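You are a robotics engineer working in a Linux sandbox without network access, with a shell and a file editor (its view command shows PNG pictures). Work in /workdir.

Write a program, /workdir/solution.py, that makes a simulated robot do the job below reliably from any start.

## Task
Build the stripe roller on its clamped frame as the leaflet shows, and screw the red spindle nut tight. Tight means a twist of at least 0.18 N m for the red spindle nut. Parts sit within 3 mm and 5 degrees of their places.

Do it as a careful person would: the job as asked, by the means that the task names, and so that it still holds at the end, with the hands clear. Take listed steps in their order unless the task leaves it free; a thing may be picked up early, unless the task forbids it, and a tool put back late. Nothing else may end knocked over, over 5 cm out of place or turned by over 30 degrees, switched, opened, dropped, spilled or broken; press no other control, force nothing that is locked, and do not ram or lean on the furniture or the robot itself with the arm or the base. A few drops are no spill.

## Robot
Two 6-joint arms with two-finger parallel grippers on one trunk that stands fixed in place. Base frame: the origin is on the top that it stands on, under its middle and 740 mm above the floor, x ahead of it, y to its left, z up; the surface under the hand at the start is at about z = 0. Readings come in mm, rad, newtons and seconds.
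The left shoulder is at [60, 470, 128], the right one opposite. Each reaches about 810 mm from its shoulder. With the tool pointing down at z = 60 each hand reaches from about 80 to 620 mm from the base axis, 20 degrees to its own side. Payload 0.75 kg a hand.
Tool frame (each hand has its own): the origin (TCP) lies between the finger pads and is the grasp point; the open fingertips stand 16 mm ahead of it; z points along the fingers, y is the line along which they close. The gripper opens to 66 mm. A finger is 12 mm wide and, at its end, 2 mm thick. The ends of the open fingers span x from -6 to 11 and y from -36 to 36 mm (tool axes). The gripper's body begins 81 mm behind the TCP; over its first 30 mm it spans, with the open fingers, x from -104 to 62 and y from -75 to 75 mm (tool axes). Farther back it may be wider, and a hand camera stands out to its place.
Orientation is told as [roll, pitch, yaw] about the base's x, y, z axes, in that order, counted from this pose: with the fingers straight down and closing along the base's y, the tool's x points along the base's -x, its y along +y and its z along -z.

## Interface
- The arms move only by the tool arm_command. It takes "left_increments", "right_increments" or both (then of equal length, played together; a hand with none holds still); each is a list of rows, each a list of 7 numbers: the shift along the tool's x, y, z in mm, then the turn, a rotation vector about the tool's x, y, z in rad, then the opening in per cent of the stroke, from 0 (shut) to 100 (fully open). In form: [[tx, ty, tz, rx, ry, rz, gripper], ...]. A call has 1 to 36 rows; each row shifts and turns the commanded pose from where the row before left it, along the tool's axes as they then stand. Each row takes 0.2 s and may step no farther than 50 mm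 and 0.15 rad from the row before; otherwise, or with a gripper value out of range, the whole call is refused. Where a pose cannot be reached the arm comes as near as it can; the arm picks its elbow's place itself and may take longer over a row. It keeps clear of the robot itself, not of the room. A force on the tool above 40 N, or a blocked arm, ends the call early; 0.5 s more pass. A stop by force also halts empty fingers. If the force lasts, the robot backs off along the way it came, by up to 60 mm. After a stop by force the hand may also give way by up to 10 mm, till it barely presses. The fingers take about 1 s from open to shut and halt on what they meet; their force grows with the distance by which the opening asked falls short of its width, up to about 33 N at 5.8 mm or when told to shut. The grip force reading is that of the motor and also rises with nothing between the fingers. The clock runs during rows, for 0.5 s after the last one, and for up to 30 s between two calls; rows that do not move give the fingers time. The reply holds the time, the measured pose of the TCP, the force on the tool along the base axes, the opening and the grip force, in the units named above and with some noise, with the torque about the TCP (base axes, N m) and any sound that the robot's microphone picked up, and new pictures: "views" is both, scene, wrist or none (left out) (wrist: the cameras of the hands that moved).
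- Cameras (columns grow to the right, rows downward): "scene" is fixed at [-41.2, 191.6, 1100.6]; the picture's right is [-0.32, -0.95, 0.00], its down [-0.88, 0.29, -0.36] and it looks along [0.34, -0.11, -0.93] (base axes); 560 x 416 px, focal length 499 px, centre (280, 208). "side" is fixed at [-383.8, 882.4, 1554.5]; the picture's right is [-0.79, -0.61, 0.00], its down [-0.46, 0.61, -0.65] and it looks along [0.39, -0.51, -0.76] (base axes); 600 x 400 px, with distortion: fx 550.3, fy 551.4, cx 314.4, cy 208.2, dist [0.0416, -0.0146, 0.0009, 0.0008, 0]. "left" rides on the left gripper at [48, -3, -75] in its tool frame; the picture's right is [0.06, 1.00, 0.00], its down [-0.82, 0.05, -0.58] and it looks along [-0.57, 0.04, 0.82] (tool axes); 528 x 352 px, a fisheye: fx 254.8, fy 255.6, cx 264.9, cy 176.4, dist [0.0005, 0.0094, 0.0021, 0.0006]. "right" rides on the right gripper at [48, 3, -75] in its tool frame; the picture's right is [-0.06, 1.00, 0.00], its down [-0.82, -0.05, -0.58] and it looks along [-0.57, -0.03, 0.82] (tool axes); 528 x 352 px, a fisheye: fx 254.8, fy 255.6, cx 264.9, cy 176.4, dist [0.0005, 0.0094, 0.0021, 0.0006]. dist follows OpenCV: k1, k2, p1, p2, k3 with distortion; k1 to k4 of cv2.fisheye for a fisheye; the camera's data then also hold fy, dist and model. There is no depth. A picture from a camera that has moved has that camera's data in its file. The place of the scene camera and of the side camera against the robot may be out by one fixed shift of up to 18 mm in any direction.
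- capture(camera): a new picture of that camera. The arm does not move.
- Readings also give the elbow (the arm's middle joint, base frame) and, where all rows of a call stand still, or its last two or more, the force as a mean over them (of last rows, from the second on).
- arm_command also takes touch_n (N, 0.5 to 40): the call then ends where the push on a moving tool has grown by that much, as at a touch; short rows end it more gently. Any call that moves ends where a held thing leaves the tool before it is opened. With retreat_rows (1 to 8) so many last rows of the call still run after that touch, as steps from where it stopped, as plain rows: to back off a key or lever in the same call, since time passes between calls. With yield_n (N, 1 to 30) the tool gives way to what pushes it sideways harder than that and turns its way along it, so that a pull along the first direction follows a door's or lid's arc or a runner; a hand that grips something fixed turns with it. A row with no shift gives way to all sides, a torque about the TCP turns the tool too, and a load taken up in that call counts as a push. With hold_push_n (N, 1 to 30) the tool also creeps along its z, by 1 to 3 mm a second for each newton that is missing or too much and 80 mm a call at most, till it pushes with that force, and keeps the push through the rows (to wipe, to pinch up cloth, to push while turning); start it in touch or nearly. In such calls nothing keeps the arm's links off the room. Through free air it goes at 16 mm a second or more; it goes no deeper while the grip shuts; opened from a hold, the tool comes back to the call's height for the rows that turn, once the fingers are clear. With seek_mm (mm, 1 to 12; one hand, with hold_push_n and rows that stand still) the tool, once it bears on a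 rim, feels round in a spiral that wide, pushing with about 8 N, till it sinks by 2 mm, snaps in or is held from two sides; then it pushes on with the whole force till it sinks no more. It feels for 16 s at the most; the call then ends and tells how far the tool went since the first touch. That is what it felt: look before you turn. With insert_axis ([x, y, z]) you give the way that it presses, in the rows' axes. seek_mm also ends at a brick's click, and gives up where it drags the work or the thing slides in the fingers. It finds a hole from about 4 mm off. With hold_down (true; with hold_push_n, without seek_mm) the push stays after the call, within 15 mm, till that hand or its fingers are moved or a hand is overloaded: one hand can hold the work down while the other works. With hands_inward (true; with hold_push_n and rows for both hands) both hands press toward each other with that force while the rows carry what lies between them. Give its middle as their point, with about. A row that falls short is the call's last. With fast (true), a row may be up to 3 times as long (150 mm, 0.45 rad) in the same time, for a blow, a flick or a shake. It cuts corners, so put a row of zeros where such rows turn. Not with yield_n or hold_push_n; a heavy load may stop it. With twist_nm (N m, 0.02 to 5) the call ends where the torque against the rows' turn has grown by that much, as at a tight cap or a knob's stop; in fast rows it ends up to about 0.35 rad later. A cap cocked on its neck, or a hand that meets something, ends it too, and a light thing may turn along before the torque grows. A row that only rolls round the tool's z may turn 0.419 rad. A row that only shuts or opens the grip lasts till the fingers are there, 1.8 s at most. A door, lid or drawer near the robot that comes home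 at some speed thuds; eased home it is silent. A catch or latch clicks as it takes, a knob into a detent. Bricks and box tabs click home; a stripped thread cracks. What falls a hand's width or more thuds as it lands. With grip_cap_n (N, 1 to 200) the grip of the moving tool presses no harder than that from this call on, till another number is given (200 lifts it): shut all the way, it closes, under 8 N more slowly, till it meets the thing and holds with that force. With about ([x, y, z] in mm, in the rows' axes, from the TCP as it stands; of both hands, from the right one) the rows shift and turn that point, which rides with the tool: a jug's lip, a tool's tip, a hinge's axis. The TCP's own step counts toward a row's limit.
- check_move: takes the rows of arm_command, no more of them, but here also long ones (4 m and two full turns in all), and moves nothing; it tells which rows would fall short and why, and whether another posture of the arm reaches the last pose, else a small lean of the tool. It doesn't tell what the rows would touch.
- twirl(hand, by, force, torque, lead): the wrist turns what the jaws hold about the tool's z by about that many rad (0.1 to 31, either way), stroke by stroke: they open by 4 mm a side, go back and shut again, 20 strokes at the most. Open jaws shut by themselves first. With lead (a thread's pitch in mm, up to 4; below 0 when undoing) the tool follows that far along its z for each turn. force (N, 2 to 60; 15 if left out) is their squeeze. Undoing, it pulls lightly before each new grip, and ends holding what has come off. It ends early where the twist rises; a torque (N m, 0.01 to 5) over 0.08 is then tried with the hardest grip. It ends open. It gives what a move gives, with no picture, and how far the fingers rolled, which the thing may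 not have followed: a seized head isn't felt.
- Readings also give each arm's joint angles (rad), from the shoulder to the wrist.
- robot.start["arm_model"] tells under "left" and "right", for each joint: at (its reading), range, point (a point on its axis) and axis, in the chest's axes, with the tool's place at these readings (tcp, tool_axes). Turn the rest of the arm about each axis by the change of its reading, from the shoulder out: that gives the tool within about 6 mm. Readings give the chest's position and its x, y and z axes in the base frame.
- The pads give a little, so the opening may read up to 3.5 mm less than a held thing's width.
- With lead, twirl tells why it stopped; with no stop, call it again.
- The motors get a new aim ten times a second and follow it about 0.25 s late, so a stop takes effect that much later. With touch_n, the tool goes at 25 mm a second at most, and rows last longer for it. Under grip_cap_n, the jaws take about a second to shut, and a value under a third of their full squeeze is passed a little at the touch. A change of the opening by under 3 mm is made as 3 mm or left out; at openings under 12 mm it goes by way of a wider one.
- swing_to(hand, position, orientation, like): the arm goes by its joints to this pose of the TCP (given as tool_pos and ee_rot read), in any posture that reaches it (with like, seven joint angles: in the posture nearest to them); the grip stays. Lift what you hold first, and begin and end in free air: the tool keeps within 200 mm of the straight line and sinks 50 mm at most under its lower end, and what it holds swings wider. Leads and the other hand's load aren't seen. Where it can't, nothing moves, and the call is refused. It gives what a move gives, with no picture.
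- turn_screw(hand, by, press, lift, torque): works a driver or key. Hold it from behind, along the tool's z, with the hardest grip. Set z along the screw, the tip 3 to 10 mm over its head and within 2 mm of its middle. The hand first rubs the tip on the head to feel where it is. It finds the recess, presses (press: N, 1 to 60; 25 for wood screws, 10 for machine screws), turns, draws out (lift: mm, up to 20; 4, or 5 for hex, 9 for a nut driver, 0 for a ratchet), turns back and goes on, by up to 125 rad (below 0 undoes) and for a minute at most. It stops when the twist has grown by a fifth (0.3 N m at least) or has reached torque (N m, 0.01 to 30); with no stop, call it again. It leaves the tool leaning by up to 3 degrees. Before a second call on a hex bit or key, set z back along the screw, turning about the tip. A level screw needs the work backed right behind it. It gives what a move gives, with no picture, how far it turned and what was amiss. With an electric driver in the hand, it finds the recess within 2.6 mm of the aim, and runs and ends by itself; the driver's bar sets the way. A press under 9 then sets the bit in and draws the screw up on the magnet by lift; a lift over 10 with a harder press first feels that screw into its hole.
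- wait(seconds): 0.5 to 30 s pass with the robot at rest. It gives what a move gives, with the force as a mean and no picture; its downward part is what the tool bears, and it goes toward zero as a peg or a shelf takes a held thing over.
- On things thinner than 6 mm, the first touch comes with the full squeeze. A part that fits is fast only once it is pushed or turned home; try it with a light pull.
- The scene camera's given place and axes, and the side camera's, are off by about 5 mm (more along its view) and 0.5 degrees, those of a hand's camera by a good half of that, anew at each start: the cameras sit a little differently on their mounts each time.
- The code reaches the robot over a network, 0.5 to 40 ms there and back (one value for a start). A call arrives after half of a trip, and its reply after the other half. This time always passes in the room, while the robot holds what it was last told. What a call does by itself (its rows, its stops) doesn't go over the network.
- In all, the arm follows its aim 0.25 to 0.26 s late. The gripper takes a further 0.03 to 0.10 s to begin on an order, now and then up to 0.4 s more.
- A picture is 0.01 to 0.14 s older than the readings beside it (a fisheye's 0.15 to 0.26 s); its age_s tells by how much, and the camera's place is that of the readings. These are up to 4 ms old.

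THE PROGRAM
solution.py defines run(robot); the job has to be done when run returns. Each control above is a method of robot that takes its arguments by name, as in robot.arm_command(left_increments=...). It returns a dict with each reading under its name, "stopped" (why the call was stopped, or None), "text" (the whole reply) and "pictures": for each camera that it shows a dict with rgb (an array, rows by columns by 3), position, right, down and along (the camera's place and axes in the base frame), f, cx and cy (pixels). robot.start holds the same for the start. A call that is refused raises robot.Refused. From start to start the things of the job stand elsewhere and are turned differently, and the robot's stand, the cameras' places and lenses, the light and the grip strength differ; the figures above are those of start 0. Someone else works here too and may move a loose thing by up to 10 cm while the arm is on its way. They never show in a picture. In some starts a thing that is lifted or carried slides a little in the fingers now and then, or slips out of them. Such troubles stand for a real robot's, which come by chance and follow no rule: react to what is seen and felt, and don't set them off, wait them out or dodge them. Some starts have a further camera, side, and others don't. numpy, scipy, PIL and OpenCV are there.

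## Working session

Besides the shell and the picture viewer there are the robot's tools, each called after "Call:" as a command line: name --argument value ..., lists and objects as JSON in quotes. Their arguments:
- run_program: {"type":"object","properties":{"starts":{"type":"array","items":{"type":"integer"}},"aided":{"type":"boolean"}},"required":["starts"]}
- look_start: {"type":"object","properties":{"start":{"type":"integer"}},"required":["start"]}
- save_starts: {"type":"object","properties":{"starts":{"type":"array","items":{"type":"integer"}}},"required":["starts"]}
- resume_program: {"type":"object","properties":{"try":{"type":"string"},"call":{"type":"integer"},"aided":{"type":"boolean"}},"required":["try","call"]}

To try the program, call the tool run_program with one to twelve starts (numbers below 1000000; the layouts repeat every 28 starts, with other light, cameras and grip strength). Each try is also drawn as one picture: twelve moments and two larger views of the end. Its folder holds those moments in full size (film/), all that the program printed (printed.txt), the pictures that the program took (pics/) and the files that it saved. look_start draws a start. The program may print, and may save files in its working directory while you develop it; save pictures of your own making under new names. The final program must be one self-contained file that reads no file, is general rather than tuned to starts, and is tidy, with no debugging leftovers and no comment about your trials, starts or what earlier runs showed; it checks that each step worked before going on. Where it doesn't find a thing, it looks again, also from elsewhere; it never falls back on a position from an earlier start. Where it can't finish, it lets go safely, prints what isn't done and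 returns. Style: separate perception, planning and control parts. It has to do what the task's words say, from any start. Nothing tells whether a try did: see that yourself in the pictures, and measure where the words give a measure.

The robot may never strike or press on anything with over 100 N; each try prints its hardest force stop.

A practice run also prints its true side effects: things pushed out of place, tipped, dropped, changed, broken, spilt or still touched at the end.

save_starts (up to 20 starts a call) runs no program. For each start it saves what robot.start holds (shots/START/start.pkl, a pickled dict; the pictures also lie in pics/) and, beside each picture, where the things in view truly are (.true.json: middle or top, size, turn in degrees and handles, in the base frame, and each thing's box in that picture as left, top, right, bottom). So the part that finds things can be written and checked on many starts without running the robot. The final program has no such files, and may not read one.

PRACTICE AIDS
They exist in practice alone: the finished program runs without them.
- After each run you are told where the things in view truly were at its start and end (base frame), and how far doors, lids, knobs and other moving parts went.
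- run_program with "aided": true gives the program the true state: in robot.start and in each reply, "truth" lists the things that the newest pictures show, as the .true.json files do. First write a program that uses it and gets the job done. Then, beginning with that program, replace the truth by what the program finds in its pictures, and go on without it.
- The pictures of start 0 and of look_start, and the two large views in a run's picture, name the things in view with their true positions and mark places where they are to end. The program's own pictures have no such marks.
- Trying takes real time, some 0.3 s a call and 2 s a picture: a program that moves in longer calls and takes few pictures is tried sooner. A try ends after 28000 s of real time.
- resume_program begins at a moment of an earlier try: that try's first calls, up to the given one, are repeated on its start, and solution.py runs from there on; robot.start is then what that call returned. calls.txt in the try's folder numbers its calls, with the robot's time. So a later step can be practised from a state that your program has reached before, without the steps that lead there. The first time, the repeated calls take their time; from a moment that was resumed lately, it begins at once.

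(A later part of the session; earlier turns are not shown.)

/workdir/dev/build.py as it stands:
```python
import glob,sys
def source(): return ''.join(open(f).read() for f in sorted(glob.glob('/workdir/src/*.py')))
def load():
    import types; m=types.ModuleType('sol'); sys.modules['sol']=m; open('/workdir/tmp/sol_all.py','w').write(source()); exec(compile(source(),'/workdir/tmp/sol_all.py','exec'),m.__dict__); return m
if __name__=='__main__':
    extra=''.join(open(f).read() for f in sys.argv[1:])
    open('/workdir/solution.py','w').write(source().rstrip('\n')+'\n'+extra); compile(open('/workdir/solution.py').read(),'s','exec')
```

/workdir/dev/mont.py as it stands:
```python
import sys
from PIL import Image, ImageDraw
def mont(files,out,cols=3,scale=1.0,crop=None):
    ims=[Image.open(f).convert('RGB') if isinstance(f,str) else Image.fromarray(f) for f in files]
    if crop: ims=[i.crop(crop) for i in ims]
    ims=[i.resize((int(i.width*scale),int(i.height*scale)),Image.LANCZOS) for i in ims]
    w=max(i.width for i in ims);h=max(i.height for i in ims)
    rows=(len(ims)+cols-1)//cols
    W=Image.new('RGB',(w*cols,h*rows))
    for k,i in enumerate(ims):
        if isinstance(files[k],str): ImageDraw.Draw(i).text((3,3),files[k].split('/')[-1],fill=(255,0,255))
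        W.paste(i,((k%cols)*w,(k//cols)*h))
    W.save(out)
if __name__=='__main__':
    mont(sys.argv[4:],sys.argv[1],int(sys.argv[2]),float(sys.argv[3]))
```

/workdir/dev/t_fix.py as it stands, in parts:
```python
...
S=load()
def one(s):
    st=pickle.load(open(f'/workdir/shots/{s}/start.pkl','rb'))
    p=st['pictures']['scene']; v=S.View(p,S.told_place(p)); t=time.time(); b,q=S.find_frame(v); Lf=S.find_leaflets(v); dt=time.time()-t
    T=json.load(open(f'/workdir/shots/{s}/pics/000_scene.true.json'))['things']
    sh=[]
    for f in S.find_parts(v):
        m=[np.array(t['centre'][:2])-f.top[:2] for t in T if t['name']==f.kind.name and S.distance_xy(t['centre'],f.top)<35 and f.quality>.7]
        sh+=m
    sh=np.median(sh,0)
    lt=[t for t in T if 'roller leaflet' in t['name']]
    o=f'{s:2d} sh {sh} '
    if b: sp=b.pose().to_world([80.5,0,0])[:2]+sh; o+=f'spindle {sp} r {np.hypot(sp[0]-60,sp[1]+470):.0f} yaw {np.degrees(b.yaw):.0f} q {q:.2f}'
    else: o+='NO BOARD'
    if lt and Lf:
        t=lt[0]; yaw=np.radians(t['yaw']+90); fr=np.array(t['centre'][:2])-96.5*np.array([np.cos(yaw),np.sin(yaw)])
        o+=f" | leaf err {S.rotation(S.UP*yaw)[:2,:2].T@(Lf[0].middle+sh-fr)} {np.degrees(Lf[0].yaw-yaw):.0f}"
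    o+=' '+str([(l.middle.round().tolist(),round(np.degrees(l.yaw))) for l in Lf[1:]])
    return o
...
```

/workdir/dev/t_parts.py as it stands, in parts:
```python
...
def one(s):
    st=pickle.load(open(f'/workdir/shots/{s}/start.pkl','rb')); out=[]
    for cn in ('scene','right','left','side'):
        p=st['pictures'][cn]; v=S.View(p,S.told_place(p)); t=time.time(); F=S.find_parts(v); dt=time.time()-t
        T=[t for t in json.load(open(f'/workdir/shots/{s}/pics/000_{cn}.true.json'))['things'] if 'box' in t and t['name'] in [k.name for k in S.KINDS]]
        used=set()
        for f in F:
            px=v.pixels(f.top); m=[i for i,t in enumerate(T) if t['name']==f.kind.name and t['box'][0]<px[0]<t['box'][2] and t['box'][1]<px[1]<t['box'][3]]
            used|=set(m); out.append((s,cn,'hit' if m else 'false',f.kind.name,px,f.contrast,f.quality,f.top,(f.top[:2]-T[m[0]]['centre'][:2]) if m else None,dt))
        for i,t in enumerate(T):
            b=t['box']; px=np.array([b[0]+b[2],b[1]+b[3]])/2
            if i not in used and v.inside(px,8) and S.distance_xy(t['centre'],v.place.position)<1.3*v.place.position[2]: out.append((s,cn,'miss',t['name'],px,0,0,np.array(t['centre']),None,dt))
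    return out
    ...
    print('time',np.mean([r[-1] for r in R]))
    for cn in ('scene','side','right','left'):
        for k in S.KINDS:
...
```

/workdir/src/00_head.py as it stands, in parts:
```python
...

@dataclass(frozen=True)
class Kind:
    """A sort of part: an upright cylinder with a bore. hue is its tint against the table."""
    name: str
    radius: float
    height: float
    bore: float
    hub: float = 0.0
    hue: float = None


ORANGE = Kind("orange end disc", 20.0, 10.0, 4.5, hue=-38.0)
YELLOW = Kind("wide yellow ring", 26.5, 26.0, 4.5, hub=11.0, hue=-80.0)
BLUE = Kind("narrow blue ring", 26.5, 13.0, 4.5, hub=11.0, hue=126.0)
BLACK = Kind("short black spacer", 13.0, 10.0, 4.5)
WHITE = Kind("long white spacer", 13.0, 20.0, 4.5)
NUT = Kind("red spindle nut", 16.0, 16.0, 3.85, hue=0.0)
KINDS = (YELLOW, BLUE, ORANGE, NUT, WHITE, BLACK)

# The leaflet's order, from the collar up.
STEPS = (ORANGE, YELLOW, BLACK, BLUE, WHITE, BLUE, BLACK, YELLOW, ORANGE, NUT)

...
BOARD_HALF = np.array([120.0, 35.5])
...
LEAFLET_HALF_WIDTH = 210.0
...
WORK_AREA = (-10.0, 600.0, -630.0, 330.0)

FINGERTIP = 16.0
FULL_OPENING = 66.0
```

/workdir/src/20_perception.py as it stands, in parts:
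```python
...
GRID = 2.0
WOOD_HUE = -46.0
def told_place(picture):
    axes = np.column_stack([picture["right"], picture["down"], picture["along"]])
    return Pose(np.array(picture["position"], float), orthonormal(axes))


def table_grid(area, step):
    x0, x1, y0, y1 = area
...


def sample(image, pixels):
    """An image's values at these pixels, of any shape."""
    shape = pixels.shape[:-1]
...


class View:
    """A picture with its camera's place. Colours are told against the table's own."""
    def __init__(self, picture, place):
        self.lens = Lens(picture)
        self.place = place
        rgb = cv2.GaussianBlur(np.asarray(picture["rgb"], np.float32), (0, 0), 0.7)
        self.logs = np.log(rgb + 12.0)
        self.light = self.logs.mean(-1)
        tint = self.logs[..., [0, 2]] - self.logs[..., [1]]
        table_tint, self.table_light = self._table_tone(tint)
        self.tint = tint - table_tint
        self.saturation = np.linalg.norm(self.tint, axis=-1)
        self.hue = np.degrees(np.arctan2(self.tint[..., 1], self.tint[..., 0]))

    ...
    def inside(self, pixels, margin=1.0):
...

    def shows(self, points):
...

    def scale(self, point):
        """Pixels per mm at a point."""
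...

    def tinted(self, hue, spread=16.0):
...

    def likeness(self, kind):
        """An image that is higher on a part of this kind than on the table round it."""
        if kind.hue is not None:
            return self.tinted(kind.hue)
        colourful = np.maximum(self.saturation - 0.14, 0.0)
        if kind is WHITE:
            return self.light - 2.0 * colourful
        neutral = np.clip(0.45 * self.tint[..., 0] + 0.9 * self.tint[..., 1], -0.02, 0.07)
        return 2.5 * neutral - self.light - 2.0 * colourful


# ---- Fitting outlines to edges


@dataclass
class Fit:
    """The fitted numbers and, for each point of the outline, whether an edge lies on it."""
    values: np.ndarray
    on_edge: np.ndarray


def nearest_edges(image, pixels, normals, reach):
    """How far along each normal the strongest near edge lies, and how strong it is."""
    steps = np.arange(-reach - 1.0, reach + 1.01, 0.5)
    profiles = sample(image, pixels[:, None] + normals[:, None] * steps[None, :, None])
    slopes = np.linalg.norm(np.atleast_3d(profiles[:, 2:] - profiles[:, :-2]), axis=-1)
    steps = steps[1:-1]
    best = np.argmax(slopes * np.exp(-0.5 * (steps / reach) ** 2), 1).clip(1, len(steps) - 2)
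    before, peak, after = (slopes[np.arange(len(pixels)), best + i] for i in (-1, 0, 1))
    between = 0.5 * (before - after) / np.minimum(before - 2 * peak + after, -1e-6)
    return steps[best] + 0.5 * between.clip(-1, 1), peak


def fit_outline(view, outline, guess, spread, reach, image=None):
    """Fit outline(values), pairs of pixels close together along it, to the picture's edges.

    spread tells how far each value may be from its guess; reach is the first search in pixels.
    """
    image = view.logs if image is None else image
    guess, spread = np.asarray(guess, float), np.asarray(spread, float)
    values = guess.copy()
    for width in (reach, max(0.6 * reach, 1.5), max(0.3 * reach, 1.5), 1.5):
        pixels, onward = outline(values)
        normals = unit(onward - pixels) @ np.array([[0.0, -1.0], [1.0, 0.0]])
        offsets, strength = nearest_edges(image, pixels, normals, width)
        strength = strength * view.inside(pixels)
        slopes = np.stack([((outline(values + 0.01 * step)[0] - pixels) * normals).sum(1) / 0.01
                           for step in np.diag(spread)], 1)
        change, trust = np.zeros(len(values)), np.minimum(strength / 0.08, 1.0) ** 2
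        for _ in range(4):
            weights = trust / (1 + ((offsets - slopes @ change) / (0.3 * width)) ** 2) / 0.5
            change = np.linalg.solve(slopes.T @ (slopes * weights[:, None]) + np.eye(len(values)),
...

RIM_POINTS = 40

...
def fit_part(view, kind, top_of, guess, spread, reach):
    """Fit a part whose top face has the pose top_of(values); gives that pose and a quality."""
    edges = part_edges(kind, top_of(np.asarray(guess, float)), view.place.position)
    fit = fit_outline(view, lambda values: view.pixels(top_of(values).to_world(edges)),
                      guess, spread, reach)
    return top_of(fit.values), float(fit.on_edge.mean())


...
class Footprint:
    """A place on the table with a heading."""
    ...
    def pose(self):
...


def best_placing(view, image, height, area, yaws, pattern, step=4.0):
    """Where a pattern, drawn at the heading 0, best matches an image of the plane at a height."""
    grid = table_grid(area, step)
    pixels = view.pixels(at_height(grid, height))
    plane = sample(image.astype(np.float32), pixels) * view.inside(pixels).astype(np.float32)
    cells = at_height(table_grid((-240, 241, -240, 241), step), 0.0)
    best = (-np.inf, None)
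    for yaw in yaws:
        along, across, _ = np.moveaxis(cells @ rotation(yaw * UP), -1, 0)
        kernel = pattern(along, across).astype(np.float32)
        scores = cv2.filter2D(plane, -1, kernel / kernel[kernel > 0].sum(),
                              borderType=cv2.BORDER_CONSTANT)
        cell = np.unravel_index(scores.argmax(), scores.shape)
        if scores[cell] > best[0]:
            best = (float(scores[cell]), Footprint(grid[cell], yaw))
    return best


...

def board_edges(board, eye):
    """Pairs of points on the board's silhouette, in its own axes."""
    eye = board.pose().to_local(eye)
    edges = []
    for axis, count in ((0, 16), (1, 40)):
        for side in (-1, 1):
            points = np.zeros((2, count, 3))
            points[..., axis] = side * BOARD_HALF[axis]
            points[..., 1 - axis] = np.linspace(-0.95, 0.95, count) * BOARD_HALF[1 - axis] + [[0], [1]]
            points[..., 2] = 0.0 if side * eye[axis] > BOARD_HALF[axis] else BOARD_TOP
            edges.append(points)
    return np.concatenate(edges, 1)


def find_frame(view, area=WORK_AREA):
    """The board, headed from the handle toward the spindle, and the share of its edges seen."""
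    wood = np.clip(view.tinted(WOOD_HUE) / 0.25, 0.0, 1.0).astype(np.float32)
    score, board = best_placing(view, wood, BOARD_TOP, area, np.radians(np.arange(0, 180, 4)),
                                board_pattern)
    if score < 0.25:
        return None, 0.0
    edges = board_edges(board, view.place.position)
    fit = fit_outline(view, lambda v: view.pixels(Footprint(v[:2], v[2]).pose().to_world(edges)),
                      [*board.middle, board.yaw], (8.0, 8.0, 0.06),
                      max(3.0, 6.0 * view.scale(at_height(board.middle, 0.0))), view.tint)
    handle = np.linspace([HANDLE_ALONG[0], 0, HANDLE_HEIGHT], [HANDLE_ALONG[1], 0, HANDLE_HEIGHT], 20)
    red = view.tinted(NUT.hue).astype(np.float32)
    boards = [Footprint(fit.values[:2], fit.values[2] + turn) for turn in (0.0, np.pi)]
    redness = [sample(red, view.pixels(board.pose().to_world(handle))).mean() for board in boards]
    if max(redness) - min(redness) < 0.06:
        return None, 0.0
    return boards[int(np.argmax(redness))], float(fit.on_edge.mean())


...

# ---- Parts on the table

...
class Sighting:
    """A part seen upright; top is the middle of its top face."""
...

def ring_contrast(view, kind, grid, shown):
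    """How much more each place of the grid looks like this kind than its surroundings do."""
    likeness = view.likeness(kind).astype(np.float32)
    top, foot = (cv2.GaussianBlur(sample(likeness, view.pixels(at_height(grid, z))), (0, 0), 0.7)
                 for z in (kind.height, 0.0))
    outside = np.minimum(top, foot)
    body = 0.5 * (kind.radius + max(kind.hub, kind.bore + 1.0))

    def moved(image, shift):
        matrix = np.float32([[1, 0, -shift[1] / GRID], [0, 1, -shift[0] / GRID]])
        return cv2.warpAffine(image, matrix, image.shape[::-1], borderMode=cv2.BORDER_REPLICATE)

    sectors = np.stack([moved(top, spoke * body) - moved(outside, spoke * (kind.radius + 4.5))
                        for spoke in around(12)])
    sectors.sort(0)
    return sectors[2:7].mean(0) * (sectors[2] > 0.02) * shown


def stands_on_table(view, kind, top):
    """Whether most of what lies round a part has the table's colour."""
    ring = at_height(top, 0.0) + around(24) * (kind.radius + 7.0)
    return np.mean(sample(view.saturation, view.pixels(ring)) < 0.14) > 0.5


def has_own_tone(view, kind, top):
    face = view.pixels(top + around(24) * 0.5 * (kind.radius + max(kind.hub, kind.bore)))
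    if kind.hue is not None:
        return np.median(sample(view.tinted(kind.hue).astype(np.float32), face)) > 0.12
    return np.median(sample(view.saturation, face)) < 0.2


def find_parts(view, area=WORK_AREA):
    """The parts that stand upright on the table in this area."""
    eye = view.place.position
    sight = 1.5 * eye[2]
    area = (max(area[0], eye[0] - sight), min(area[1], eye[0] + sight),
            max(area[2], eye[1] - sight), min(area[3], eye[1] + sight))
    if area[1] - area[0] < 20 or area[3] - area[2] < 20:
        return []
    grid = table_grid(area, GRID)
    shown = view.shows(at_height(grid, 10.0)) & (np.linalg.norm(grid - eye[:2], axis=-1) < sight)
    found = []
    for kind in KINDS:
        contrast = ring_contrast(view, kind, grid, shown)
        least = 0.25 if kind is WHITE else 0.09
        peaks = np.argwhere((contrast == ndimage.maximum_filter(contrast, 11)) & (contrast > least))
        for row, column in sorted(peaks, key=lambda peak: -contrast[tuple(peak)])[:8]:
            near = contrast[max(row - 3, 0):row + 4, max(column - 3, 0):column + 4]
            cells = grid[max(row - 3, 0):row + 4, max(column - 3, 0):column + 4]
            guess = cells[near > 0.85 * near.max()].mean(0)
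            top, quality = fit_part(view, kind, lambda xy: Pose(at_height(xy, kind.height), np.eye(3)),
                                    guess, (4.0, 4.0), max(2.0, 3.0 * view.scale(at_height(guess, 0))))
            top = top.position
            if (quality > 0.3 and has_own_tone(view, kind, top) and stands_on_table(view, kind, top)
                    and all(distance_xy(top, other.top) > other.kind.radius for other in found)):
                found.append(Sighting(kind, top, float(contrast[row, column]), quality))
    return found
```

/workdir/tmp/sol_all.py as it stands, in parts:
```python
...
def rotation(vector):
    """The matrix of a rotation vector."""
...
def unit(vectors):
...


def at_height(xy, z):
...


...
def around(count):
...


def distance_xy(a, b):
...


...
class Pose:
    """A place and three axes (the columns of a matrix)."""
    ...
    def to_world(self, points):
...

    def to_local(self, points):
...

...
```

View /workdir/tmp/a.png

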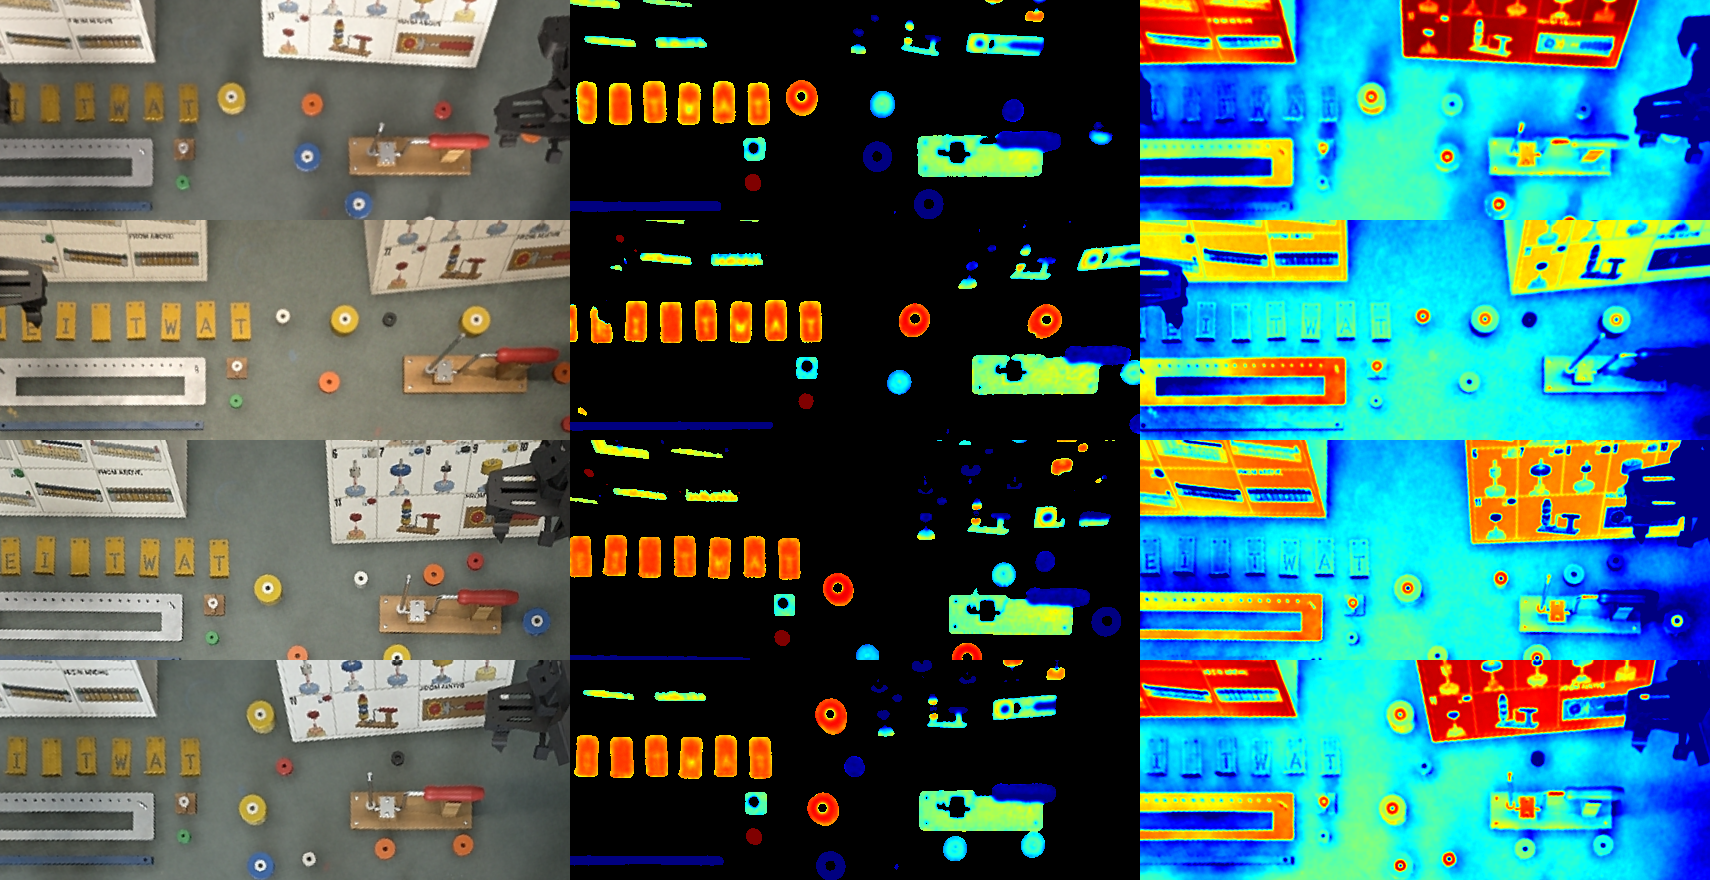

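```bash
cd /workdir; python3 - <<'E'
p='src/20_perception.py'; s=open(p).read()
a=s.index('def best_placing'); b=s.index('def board_edges')
s=s[:a]+'''def evidence_map(views, evidence, grid, height):
    """The mean of what the views say, from -1 to 1, about each place of a level plane."""
    total, count = 0.0, 1e-3
    for view in views:
        pixels = view.pixels(at_height(grid, height))
        said = sample(evidence(view).astype(np.float32), pixels) * view.inside(pixels)
        total, count = total + said, count + np.abs(said)
    return (total / np.maximum(count, 1.0)).astype(np.float32)


def best_placing(plane, grid, yaws, pattern):
    """The score and the footprint at which a pattern, drawn at the heading 0, best fits a map."""
    cells = at_height(table_grid((-240, 241, -240, 241), grid[1, 0, 0] - grid[0, 0, 0]), 0.0)
    best = (-np.inf, None)
    for yaw in yaws:
        along, across, _ = np.moveaxis(cells @ rotation(yaw * UP), -1, 0)
        kernel = pattern(along, across).astype(np.float32)
        scores = cv2.filter2D(plane, -1, kernel / np.abs(kernel).sum(), borderType=cv2.BORDER_CONSTANT)
        cell = np.unravel_index(scores.argmax(), scores.shape)
        if scores[cell] > best[0]:
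            best = (float(scores[cell]), Footprint(grid[cell], yaw))
    return best


def wood_or_table(view):
    return np.clip(view.tinted(WOOD_HUE, 11.0) / 0.2, 0, 1) - view.looks_like_table()


def board_pattern(along, across):
    beyond = np.maximum(np.abs(along) - BOARD_HALF[0], np.abs(across) - BOARD_HALF[1])
    return np.clip(-beyond / 2.0, -1, 1) * (beyond < 20)


'''+s[b:]
a=s.index('def find_frame'); b=s.index('# ---- Parts on the table')
s=s[:a]+'''def fit_board(view, board):
    edges = board_edges(board, view.place.position)
    return fit_outline(view, lambda v: view.pixels(Footprint(v[:2], v[2]).pose().to_world(edges)),
                       [*board.middle, board.yaw], (4.0, 4.0, 0.03),
                       max(2.0, 4.0 * view.scale(at_height(board.middle, 0.0))))


def find_frame(views):
    """The board's footprint, headed from the handle toward the spindle; None if not seen."""
    grid = table_grid(WORK_AREA, 4.0)
    score, board = best_placing(evidence_map(views, wood_or_table, grid, BOARD_TOP), grid,
                                np.radians(np.arange(0, 180, 3)), board_pattern)
    if score < 0.45:
        return None
    fits = sorted((fit_board(view, board) for view in views), key=lambda fit: -fit.on_edge.mean())
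    x, y, yaw = np.median([fit.values for fit in fits[:3]], 0)
    handle = np.linspace([HANDLE_ALONG[0], 0, HANDLE_HEIGHT], [HANDLE_ALONG[1], 0, HANDLE_HEIGHT], 20)
    handle = handle[:, None] + np.outer(np.arange(-24, 25, 8), [0, 1, 0])

    def redness(board):
        line = board.pose().to_world(handle)
        return sum(sample(view.tinted(NUT.hue), view.pixels(line)).mean() for view in views)

    return max((Footprint(np.array([x, y]), yaw + turn) for turn in (0.0, np.pi)), key=redness)


def paper_or_table(view):
    brighter = np.clip((view.light - view.table_light - 0.2) / 0.1, -1, 1)
    return brighter * (view.saturation < 0.16) * (view.light > view.table_light - 0.6)


def leaflet_pattern(along, across):
    beyond = np.maximum(-along, np.abs(across) - LEAFLET_HALF_WIDTH)
    return np.clip(-beyond / 2.0, -1, 1) * (beyond < 28) * (along < 28)


def find_leaflets(views):
    """The middles of the leaflets' front edges, headed away from the robot."""
    grid = table_grid((380, 660, -700, 800), 4.0)
    plane = evidence_map(views, paper_or_table, grid, 0.0)
    found = []
    for _ in range(2):
        score, leaflet = best_placing(plane, grid, np.radians(np.arange(-24, 25, 1.5)), leaflet_pattern)
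        if score < 0.15:
            break
        found.append(leaflet)
        plane[np.abs(grid[..., 1] - leaflet.middle[1]) < LEAFLET_HALF_WIDTH + 40] = 0.0
    return found


'''+s[b:]
s=s.replace('''    def likeness(self, kind):''','''    def looks_like_table(self):
        return (self.saturation < 0.1) & (np.abs(self.light - self.table_light + 0.15) < 0.45)

    def likeness(self, kind):''')
open(p,'w').write(s)
p='dev/t_fix.py'; s=open(p).read()
s=s.replace('b,q=S.find_frame(v); Lf=S.find_leaflets(v)','b=S.find_frame([v]);q=0; Lf=sorted(S.find_leaflets([v]),key=lambda l:l.middle[1])').replace('for l in Lf[1:]','for l in Lf').replace('l.middle.round()','(l.middle+sh).round()').replace("q {q:.2f}","").replace("f'{s:2d} sh {sh} '","f'{s:2d} '")
open(p,'w').write(s)
E
time python3 dev/t_fix.py 0 56 | tr -d '[](),' | sed 's/\.0 / /g; s/  */ /g; s/spindle//'
```

```text
 0  325.8 -127.7 r 433 yaw 89 514 -147 0 518 449 0
28  326.4 -127.9 r 434 yaw 88 515 -147 0 519 341 -4
 1  327.3 -176.7 r 397 yaw 89 | leaf err 6. -6.3 -1 500 -248 -3 524 464 0
29  327. -175.3 r 398 yaw 91 | leaf err 6.4 2.6 0 501 -238 -2 513 454 0
 2  325.3 -124.8 r 435 yaw 88 508 -118 0 512 506 0
30  326.3 -124.7 r 436 yaw 89 506 -120 0 506 512 0
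 3  326.4 -174.6 r 398 yaw 89 | leaf err 3.6 -2.5 0 475 -259 -9 515 381 2
31  326.5 -174.6 r 398 yaw 90 477 -247 -9 517 449 0
 4  276.6 -126.4 r 406 yaw 90 464 -108 -3 468 496 0
32  276.6 -124.1 r 408 yaw 90 462 -105 -3 462 519 0
 5  325.6 -176.6 r 396 yaw 90 | leaf err 2.6 -1.7 0 516 -216 0 520 384 0
33  326.4 -176.6 r 396 yaw 90 518 -178 0 510 386 0
 6  327.5 -176.3 r 397 yaw 90 512 -166 4 512 426 0
34  325.7 -175. r 397 yaw 88 509 -164 4 513 476 0
 7  276.6 -175.3 r 366 yaw 90 427 -185 3 467 463 0
35  276.5 -177.4 r 364 yaw 87 425 -248 2 473 464 0
 8  328.1 -176.4 r 398 yaw 90 503 -178 3 519 430 0
36  326.4 -176.4 r 396 yaw 89 504 -186 3 520 406 0
 9  328.5 -127.3 r 435 yaw 89 524 -158 0 512 430 4
37  325.8 -125.2 r 435 yaw 89 520 -159 0 524 509 0
10  324.9 -178.1 r 394 yaw 90 507 -226 -6 519 454 0
38  325.8 -175. r 397 yaw 90 | leaf err 5.7 6.5 0 510 -217 -4 510 467 0
11  277.4 -125.1 r 408 yaw 90 437 -52 -7 469 496 0
39  277.7 -126.1 r 407 yaw 90 438 -54 -7 470 514 0
12  327. -176.8 r 397 yaw 89 496 -151 0 520 389 0
40  325.7 -176.6 r 396 yaw 90 499 -150 0 515 462 0
13  325. -125.6 r 435 yaw 90 515 -126 -3 515 510 0
41  325.9 -125.2 r 435 yaw 90 516 -125 -3 512 487 0
14  276.1 -125.3 r 407 yaw 90 450 -169 3 462 467 0
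42  277.1 -125.7 r 407 yaw 90 454 -169 3 466 451 0
15  325.4 -175.2 r 397 yaw 90 510 -272 0 514 464 0
43  326.1 -177.9 r 395 yaw 90 | leaf err 8. -5.2 0 518 -281 0 514 287 2
16  276.5 -125.5 r 407 yaw 90 466 -127 0 466 469 0
44  273.9 -125.8 r 405 yaw 90 648 -685 0 464 -149 0
17  324.7 -127.9 r 433 yaw 90 490 -84 6 518 504 0
45  324.3 -126.4 r 433 yaw 90 | leaf err -55.6 -481.4 -31 493 -571 -24 489 -87 6
18  328.9 -175. r 399 yaw 89 503 -179 3 515 445 0
46  325.8 -174.1 r 398 yaw 90 503 -187 3 519 301 0
19  327.2 -228.5 r 360 yaw 89 523 -235 0 523 361 0
47  328. -225.8 r 363 yaw 89 521 -209 0 525 415 0
20  324.5 -124.2 r 435 yaw 90 523 -241 0 655 247 0
48  326.3 -127.2 r 434 yaw 90 531 -239 0 659 249 0
21  325.1 -175.7 r 396 yaw 90 525 -238 0 657 250 0
49  329.9 -174.5 r 400 yaw 89 532 -212 0 528 404 0
22  325.8 -125.4 r 435 yaw 90 480 -159 -3 520 461 -2
50  327. -125.4 r 436 yaw 90 485 -153 -3 521 515 0
23  275.2 -175.3 r 365 yaw 90 652 -616 0 432 -104 0
51  275.8 -173.7 r 367 yaw 90 435 -101 0 463 475 0
24  325.9 -125.9 r 435 yaw 88 480 -151 4 516 517 0
52  325.7 -125.4 r 435 yaw 90 480 -149 4 516 511 0
25  327.4 -124.8 r 437 yaw 89 513 -148 0 641 340 0
53  326.5 -124.7 r 436 yaw 90 516 -147 0 520 513 0
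26  327.4 -226.9 r 361 yaw 90 | leaf err 10.3 -1.2 1 512 -332 6 516 332 0
54  326.7 -225.4 r 362 yaw 89 507 -316 6 519 368 0
27  274.6 -125.7 r 406 yaw 90 463 -208 0 659 64 0
55  276.8 -125. r 407 yaw 90 | leaf err 1. -4. 1 464 -203 0 464 433 0
real	1m22.113s
user	2m34.803s
sys	0m6.762s
```

```bash
cd /workdir; python3 - <<'E'
p='src/20_perception.py'; s=open(p).read()
s=s.replace("table_grid((380, 660, -700, 800), 4.0)","table_grid((380, 620, -700, 800), 4.0)")
s=s.replace('''# ---- Parts on the table
''','''@dataclass
class Layout:
    """Where the fixed things stand."""
    frame: Footprint = None
    leaflets: list = field(default_factory=list)

    def is_open_table(self, xy):
        points = at_height(xy, 0.0)
        free = np.linalg.norm(points, axis=-1) > POST_FOOT
        for base in ARM_BASES.values():
            free &= np.linalg.norm(points[..., :2] - base, axis=-1) > ARM_FOOT
        if self.frame:
            free &= np.any(np.abs(self.frame.pose().to_local(points)[..., :2]) > BOARD_HALF, -1)
        for leaflet in self.leaflets:
            along, across, _ = np.moveaxis(leaflet.pose().to_local(points), -1, 0)
            free &= (along < 0) | (np.abs(across) > LEAFLET_HALF_WIDTH + 0.6 * along)
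        return free


# ---- Parts on the table
''')
a=s.index('def stands_on_table')
s=s[:a]+'''def stands_on_table(view, kind, top):
    """Whether most of what lies round a part has the table's colour."""
    ring = view.pixels(at_height(top, 0.0) + around(24) * (kind.radius + 7.0))
    plain = sample(view.saturation, ring) < 0.14
    return np.mean(plain & (sample(view.light, ring) < view.table_light + 0.5)) > 0.45


def has_own_tone(view, kind, top):
    face = view.pixels(top + around(24) * 0.5 * (kind.radius + max(kind.hub, kind.bore)))
    if kind.hue is not None:
        return np.median(sample(view.tinted(kind.hue), face)) > 0.12
    return np.median(sample(view.saturation, face)) < 0.2


def fit_standing(view, kind, guess, reach=3.0):
    """The middle of an upright part's top face, at the height of the guess, and the quality."""
    eye = view.place.position
    top, quality = fit_part(
        view, kind, lambda v: Pose(eye + (at_height(v, guess[2]) - eye) * (1 + v[2]), np.eye(3)),
        (guess[0], guess[1], 0.0), (4.0, 4.0, 0.02), max(2.0, reach * view.scale(guess)))
    ray = top.position - eye
    return eye + ray * (guess[2] - eye[2]) / ray[2], quality


def find_parts(view, layout):
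    """The parts that stand upright on the open table."""
    eye = view.place.position
    sight = 1.4 * eye[2]
    area = (max(WORK_AREA[0], eye[0] - sight), min(WORK_AREA[1], eye[0] + sight),
            max(WORK_AREA[2], eye[1] - sight), min(WORK_AREA[3], eye[1] + sight))
    if area[1] - area[0] < 20 or area[3] - area[2] < 20:
        return []
    grid = table_grid(area, GRID)
    shown = view.shows(at_height(grid, 10.0)) & layout.is_open_table(grid)
    shown &= np.linalg.norm(grid - eye[:2], axis=-1) < sight
    found = []
    for kind in KINDS:
        contrast = ring_contrast(view, kind, grid, shown)
        least = 0.25 if kind is WHITE else 0.09
        peaks = np.argwhere((contrast == ndimage.maximum_filter(contrast, 11)) & (contrast > least))
        for row, column in sorted(peaks, key=lambda peak: -contrast[tuple(peak)])[:20]:
            window = np.s_[max(row - 3, 0):row + 4, max(column - 3, 0):column + 4]
            crest = grid[window][contrast[window] > 0.85 * contrast[row, column]]
            guess = at_height(crest.mean(0), kind.height)
            if not (has_own_tone(view, kind, guess) and stands_on_table(view, kind, guess)):
                continue
            top, quality = fit_standing(view, kind, guess)
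            if quality > 0.3:
                found.append(Sighting(kind, top, float(contrast[row, column]), quality))
    found.sort(key=lambda seen: -seen.quality * seen.kind.radius ** 0.3)
    return [seen for rank, seen in enumerate(found)
            if all(distance_xy(seen.top, other.top) > other.kind.radius for other in found[:rank])]

'''
open(p,'w').write(s)
p='src/00_head.py'; s=open(p).read()
s=s.replace('FINGERTIP = 16.0','''# The robot.
POST_FOOT = 48.0
ARM_BASES = {"left": np.array([60.0, 470.0]), "right": np.array([60.0, -470.0])}
ARM_FOOT = 105.0
FINGERTIP = 16.0''')
open(p,'w').write(s)
p='dev/t_parts.py'; s=open(p).read()
s=s.replace("    for cn in ('scene','right','left','side'):","    p=st['pictures']['scene']; v=S.View(p,S.told_place(p)); lay=S.Layout(S.find_frame([v]),S.find_leaflets([v]))\n    for cn in ('scene','right','left'):").replace('S.find_parts(v)','S.find_parts(v,lay)').replace("('scene','side','right','left')","('scene','right','left')")
open(p,'w').write(s)
E
time python3 dev/t_parts.py 0 56
cat > dev/show_tp.py <<'E'
import sys,pickle; sys.path.insert(0,'/workdir/dev')
import numpy as np, cv2
from mont import mont
R=pickle.load(open('/workdir/tmp/tp.pkl','rb'))
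X=[r for r in R if r[2]=='miss' or (r[2]=='hit' and r[6]<float(sys.argv[1]))][:48]+sorted([r for r in R if r[2]=='false'],key=lambda r:-r[6])[:48]
ims=[]
for r in X:
    im=cv2.imread(f'/workdir/shots/{r[0]}/pics/000_{r[1]}.png')[...,::-1]; c=cv2.getRectSubPix(np.ascontiguousarray(im),(44,44),tuple(map(float,r[4])))
    c=cv2.resize(c,None,fx=3,fy=3,interpolation=cv2.INTER_CUBIC); cv2.putText(c,f'{r[0]}{r[1][0]} {r[2]} {r[3].split()[-2][:4]}',(1,10),0,.4,(255,0,255),1); cv2.putText(c,f'c{r[5]:.2f} q{r[6]:.2f}',(1,128),0,.4,(0,255,255),1); ims.append(c)
mont(ims,'/workdir/tmp/a.png',12)
E
python3 dev/show_tp.py 0.0
```

```text
time 0.6443407385621979
scene  yellow ring hit 113 miss 3 false 155 | c [0.1  0.48 0.54] q [0.39 0.75 0.88] | false c [0.29 0.39] q [0.51 0.67]
scene ow blue ring hit 111 miss 0 false 0 | c [0.39 0.44 0.51] q [0.79 0.85 0.96] | false c  q 
scene nge end disc hit 112 miss 0 false 42 | c [0.25 0.4  0.5 ] q [0.65 0.84 0.95] | false c [0.12 0.17] q [0.63 0.74]
scene  spindle nut hit 54 miss 2 false 24 | c [0.28 0.42 0.51] q [0.65 0.76 0.91] | false c [0.4  0.46] q [0.54 0.69]
scene white spacer hit 56 miss 0 false 464 | c [0.5  0.53 0.61] q [0.65 0.72 0.84] | false c [0.36 0.71] q [0.41 0.68]
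scene black spacer hit 107 miss 5 false 611 | c [0.19 0.27 0.45] q [0.48 0.56 0.88] | false c [0.28 0.83] q [0.49 0.74]
right  yellow ring hit 89 miss 10 false 40 | c [0.1  0.21 0.52] q [0.33 0.38 0.73] | false c [0.29 0.43] q [0.47 0.69]
right ow blue ring hit 64 miss 4 false 0 | c [0.11 0.27 0.5 ] q [0.36 0.62 0.82] | false c  q 
right nge end disc hit 66 miss 0 false 110 | c [0.12 0.27 0.51] q [0.39 0.45 0.88] | false c [0.16 0.32] q [0.43 0.73]
right  spindle nut hit 33 miss 2 false 14 | c [0.37 0.44 0.55] q [0.46 0.6  0.78] | false c [0.3  0.39] q [0.54 0.6 ]
right white spacer hit 35 miss 0 false 329 | c [0.27 0.41 0.53] q [0.38 0.54 0.78] | false c [0.46 1.14] q [0.38 0.71]
right black spacer hit 55 miss 5 false 610 | c [0.24 0.28 0.56] q [0.34 0.42 0.67] | false c [0.21 0.92] q [0.48 0.76]
left  yellow ring hit 62 miss 0 false 86 | c [0.13 0.31 0.45] q [0.34 0.37 0.81] | false c [0.33 0.48] q [0.43 0.6 ]
left ow blue ring hit 21 miss 1 false 0 | c [0.21 0.21 0.32] q [0.45 0.6  0.88] | false c  q 
left nge end disc hit 22 miss 0 false 60 | c [0.09 0.12 0.51] q [0.37 0.47 0.86] | false c [0.18 0.26] q [0.59 0.79]
left  spindle nut hit 10 miss 0 false 0 | c [0.41 0.42 0.49] q [0.4  0.44 0.8 ] | false c  q 
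left white spacer hit 19 miss 0 false 121 | c [0.32 0.38 0.53] q [0.48 0.48 0.86] | false c [0.48 0.75] q [0.38 0.65]
left black spacer hit 19 miss 0 false 468 | c [0.17 0.35 0.64] q [0.33 0.35 0.61] | false c [0.15 0.62] q [0.45 0.75]
real	1m44.197s
user	3m23.119s
sys	0m1.807s
```

View /workdir/tmp/a.png

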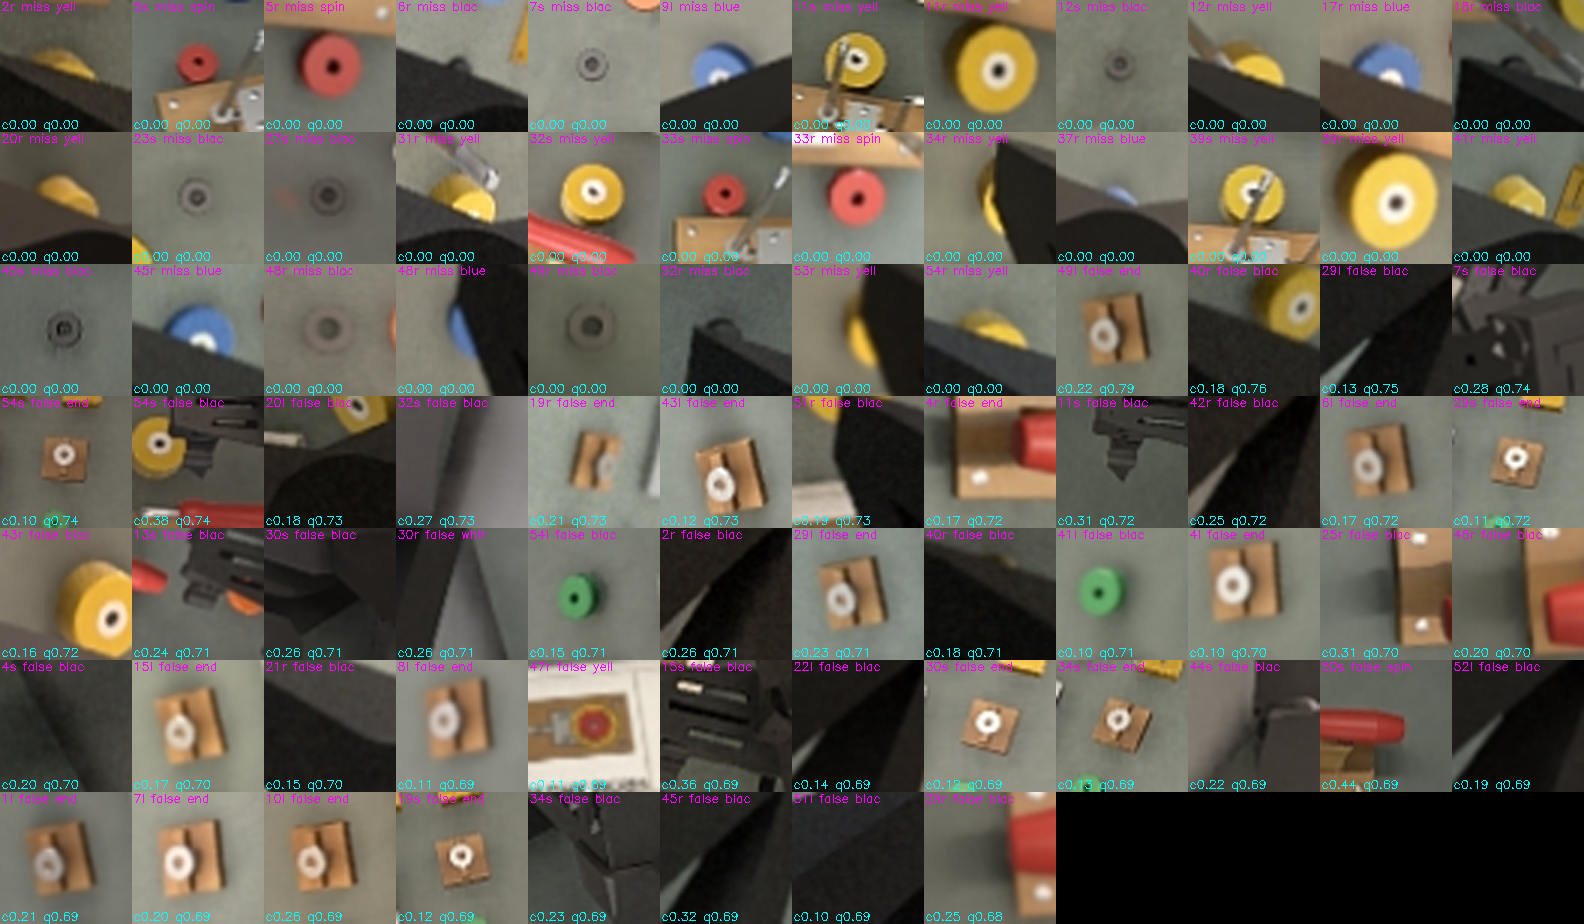

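```bash
cd /workdir; python3 - <<'E'
p='src/20_perception.py'; s=open(p).read()
s=s.replace('''        rgb = cv2.GaussianBlur(np.asarray(picture["rgb"], np.float32), (0, 0), 0.7)
        self.logs = np.log(rgb + 12.0)
        self.light = self.logs.mean(-1)
        tint = self.logs[..., [0, 2]] - self.logs[..., [1]]
''','''        self.rgb = cv2.GaussianBlur(np.asarray(picture["rgb"], np.float32), (0, 0), 0.7)
        logs = np.log(self.rgb + 12.0)
        self.light = logs.mean(-1)
        tint = logs[..., [0, 2]] - logs[..., [1]]
''')
a=s.index('    def likeness(self, kind):'); b=s.index('RIM_POINTS = 40')
s=s[:a].rstrip()+'''


# ---- Fitting outlines to edges

FAINT_EDGE = 4.0


@dataclass
class Fit:
    """The fitted numbers and, for each point of the outline, how well an edge runs along it."""
    values: np.ndarray
    support: np.ndarray


def nearest_edges(image, pixels, normals, reach):
    """How far along each normal the strongest near edge lies, and how strong it is."""
    steps = np.arange(-reach - 1.0, reach + 1.01, 0.5)
    profiles = sample(image, pixels[:, None] + normals[:, None] * steps[None, :, None])
    slopes = np.linalg.norm(profiles[:, 2:] - profiles[:, :-2], axis=-1)
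    steps = steps[1:-1]
    best = np.argmax(slopes * np.exp(-0.5 * (steps / reach) ** 2), 1).clip(1, len(steps) - 2)
    before, peak, after = (slopes[np.arange(len(pixels)), best + i] for i in (-1, 0, 1))
    between = 0.5 * (before - after) / np.minimum(before - 2 * peak + after, -1e-6)
    return steps[best] + 0.5 * between.clip(-1, 1), peak


def edge_agreement(image, pixels, normals):
    """1 where a clear edge runs square to the normal, -1 where it runs along it, 0 for none."""
    across, along = (((sample(image, pixels + 0.5 * way) - sample(image, pixels - 0.5 * way)) ** 2).sum(-1)
                     for way in (normals, normals[:, ::-1] * [-1, 1]))
    return (across - along) / (across + along + FAINT_EDGE ** 2)


def fit_outline(view, outline, guess, spread, reach):
    """Fit outline(values), pairs of pixels close together along it, to the picture's edges.

    spread tells how far each value may be from its guess; reach is the first search in pixels.
    """
    guess, spread = np.asarray(guess, float), np.asarray(spread, float)
    values = guess.copy()
    for width in (reach, max(0.6 * reach, 1.5), max(0.3 * reach, 1.5), 1.5):
        pixels, onward = outline(values)
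        normals = unit(onward - pixels)[:, ::-1] * [-1, 1]
        offsets, strength = nearest_edges(view.rgb, pixels, normals, width)
        agreement = edge_agreement(view.rgb, pixels + normals * offsets[:, None], normals)
        agreement = agreement * view.inside(pixels)
        trust = np.maximum(agreement, 0.0) ** 2 * np.minimum(strength / (4 * FAINT_EDGE), 1.0)
        slopes = np.stack([((outline(values + 0.01 * step)[0] - pixels) * normals).sum(1) / 0.01
                           for step in np.diag(spread)], 1)
        change = np.zeros(len(values))
        for _ in range(4):
            weights = 3.0 * trust / (1 + ((offsets - slopes @ change) / (0.3 * width)) ** 2)
            change = np.linalg.solve(slopes.T @ (slopes * weights[:, None]) + np.eye(len(values)),
                                     slopes.T @ (weights * offsets) - (values - guess) / spread)
        values += change * spread
    return Fit(values, agreement * (np.abs(offsets - slopes @ change) < 1.0))


'''+s[b:]
s=s.replace("    return top_of(fit.values), float(fit.on_edge.mean())","""    rim, bore = fit.support[:2 * RIM_POINTS].reshape(2, -1).mean(1).clip(0, 1)
    return top_of(fit.values), math.sqrt(rim * min(rim, bore + 0.15))""")
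s=s.replace("fit.on_edge.mean()","fit.support.mean()")
a=s.index('def ring_contrast'); b=s.index('def fit_standing')
s=s[:a]+'''def roundness(view, kind, grid):
    """How well the edges round each place of the grid run along this kind's circles."""
    plane = sample(view.rgb, view.pixels(at_height(grid, kind.height)))
    dx, dy = (cv2.Sobel(plane, -1, order, 1 - order, scale=0.125) for order in (0, 1))
    energy = (dx * dx + dy * dy).sum(-1) + FAINT_EDGE ** 2
    doubled = ((dx * dx - dy * dy).sum(-1) / energy, (2 * dx * dy).sum(-1) / energy)
    x, y = np.moveaxis(table_grid((-30, 31, -30, 31), GRID), -1, 0)
    rings = [np.exp(-0.5 * ((np.hypot(x, y) - radius) / 1.2) ** 2)
             for radius in (kind.radius, kind.hub or kind.bore)]
    circles = sum(0.5 * ring / ring.sum() for ring in rings)
    return sum(cv2.filter2D(edges, -1, circles * wave(2 * np.arctan2(y, x)))
               for edges, wave in zip(doubled, (np.cos, np.sin)))


def has_tone(view, kind, top):
    """Whether a top face here has this kind's colour."""
    face = view.pixels(top + around(24) * 0.5 * (kind.radius + max(kind.hub, kind.bore)))
    if kind.hue is not None:
        return np.percentile(sample(view.tinted(kind.hue), face), 35) > 0.13
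    beside = view.pixels(top + around(24) * (kind.radius + 5.0))
    brighter = np.median(sample(view.light, face)) - np.median(sample(view.light, beside))
    if np.median(sample(view.saturation, face)) > 0.2:
        return False
    if kind is WHITE:
        return brighter > 0.22 and np.median(sample(view.saturation, beside)) < 0.16
    return brighter < 0.22


'''+s[b:]
a=s.index('    for kind in KINDS:\n        contrast'); b=s.index('    found.sort(')
s=s[:a]+'''    for kind in KINDS:
        score = roundness(view, kind, grid) * shown
        for cell in np.argwhere((score == ndimage.maximum_filter(score, 9)) & (score > 0.25)):
            guess = at_height(grid[tuple(cell)], kind.height)
            if has_tone(view, kind, guess):
                top, quality = fit_standing(view, kind, guess)
                if quality > 0.3 and has_tone(view, kind, top):
                    found.append(Sighting(kind, top, float(score[tuple(cell)]), quality))
'''+s[b:]
open(p,'w').write(s)
E
time python3 dev/t_parts.py 0 56;python3 dev/show_tp.py 0.45
```

```text
time 1.420591768490425
scene  yellow ring hit 112 miss 0 false 5 | c [0.69 0.91 0.97] q [0.69 0.79 0.97] | false c [0.34 0.39] q [0.34 0.36]
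scene ow blue ring hit 111 miss 0 false 0 | c [0.72 0.88 0.93] q [0.57 0.73 0.9 ] | false c  q 
scene nge end disc hit 111 miss 1 false 40 | c [0.87 0.9  0.95] q [0.7  0.89 0.98] | false c [0.61 0.67] q [0.38 0.48]
scene  spindle nut hit 55 miss 1 false 32 | c [0.8  0.86 0.91] q [0.67 0.78 0.93] | false c [0.31 0.61] q [0.37 0.51]
scene white spacer hit 56 miss 0 false 28 | c [0.85 0.89 0.96] q [0.7  0.77 0.98] | false c [0.27 0.61] q [0.33 0.56]
scene black spacer hit 112 miss 0 false 175 | c [0.43 0.57 0.68] q [0.37 0.58 0.77] | false c [0.29 0.51] q [0.36 0.5 ]
right  yellow ring hit 79 miss 14 false 21 | c [0.36 0.52 0.95] q [0.34 0.45 0.9 ] | false c [0.33 0.38] q [0.36 0.46]
right ow blue ring hit 63 miss 6 false 0 | c [0.46 0.76 0.93] q [0.47 0.57 0.87] | false c  q 
right nge end disc hit 64 miss 2 false 17 | c [0.3  0.52 0.94] q [0.46 0.52 0.96] | false c [0.39 0.48] q [0.37 0.5 ]
right  spindle nut hit 35 miss 1 false 26 | c [0.28 0.83 0.91] q [0.35 0.7  0.92] | false c [0.31 0.51] q [0.37 0.49]
right white spacer hit 35 miss 1 false 3 | c [0.37 0.85 0.94] q [0.32 0.61 0.98] | false c [0.33 0.33] q [0.37 0.37]
right black spacer hit 57 miss 3 false 29 | c [0.35 0.42 0.75] q [0.32 0.41 0.75] | false c [0.37 0.65] q [0.35 0.85]
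left  yellow ring hit 50 miss 3 false 11 | c [0.28 0.38 0.91] q [0.32 0.37 0.88] | false c [0.36 0.43] q [0.34 0.4 ]
left ow blue ring hit 21 miss 1 false 0 | c [0.83 0.86 0.89] q [0.47 0.75 0.91] | false c  q 
left nge end disc hit 20 miss 2 false 26 | c [0.79 0.84 0.92] q [0.46 0.48 0.9 ] | false c [0.32 0.68] q [0.35 0.46]
left  spindle nut hit 12 miss 0 false 0 | c [0.26 0.26 0.83] q [0.3  0.31 0.64] | false c  q 
left white spacer hit 18 miss 1 false 10 | c [0.79 0.8  0.91] q [0.47 0.49 0.87] | false c [0.3  0.36] q [0.31 0.38]
left black spacer hit 17 miss 0 false 26 | c [0.58 0.66 0.77] q [0.34 0.54 0.75] | false c [0.35 0.89] q [0.33 0.95]
real	2m35.117s
user	5m0.541s
sys	0m3.638s
```

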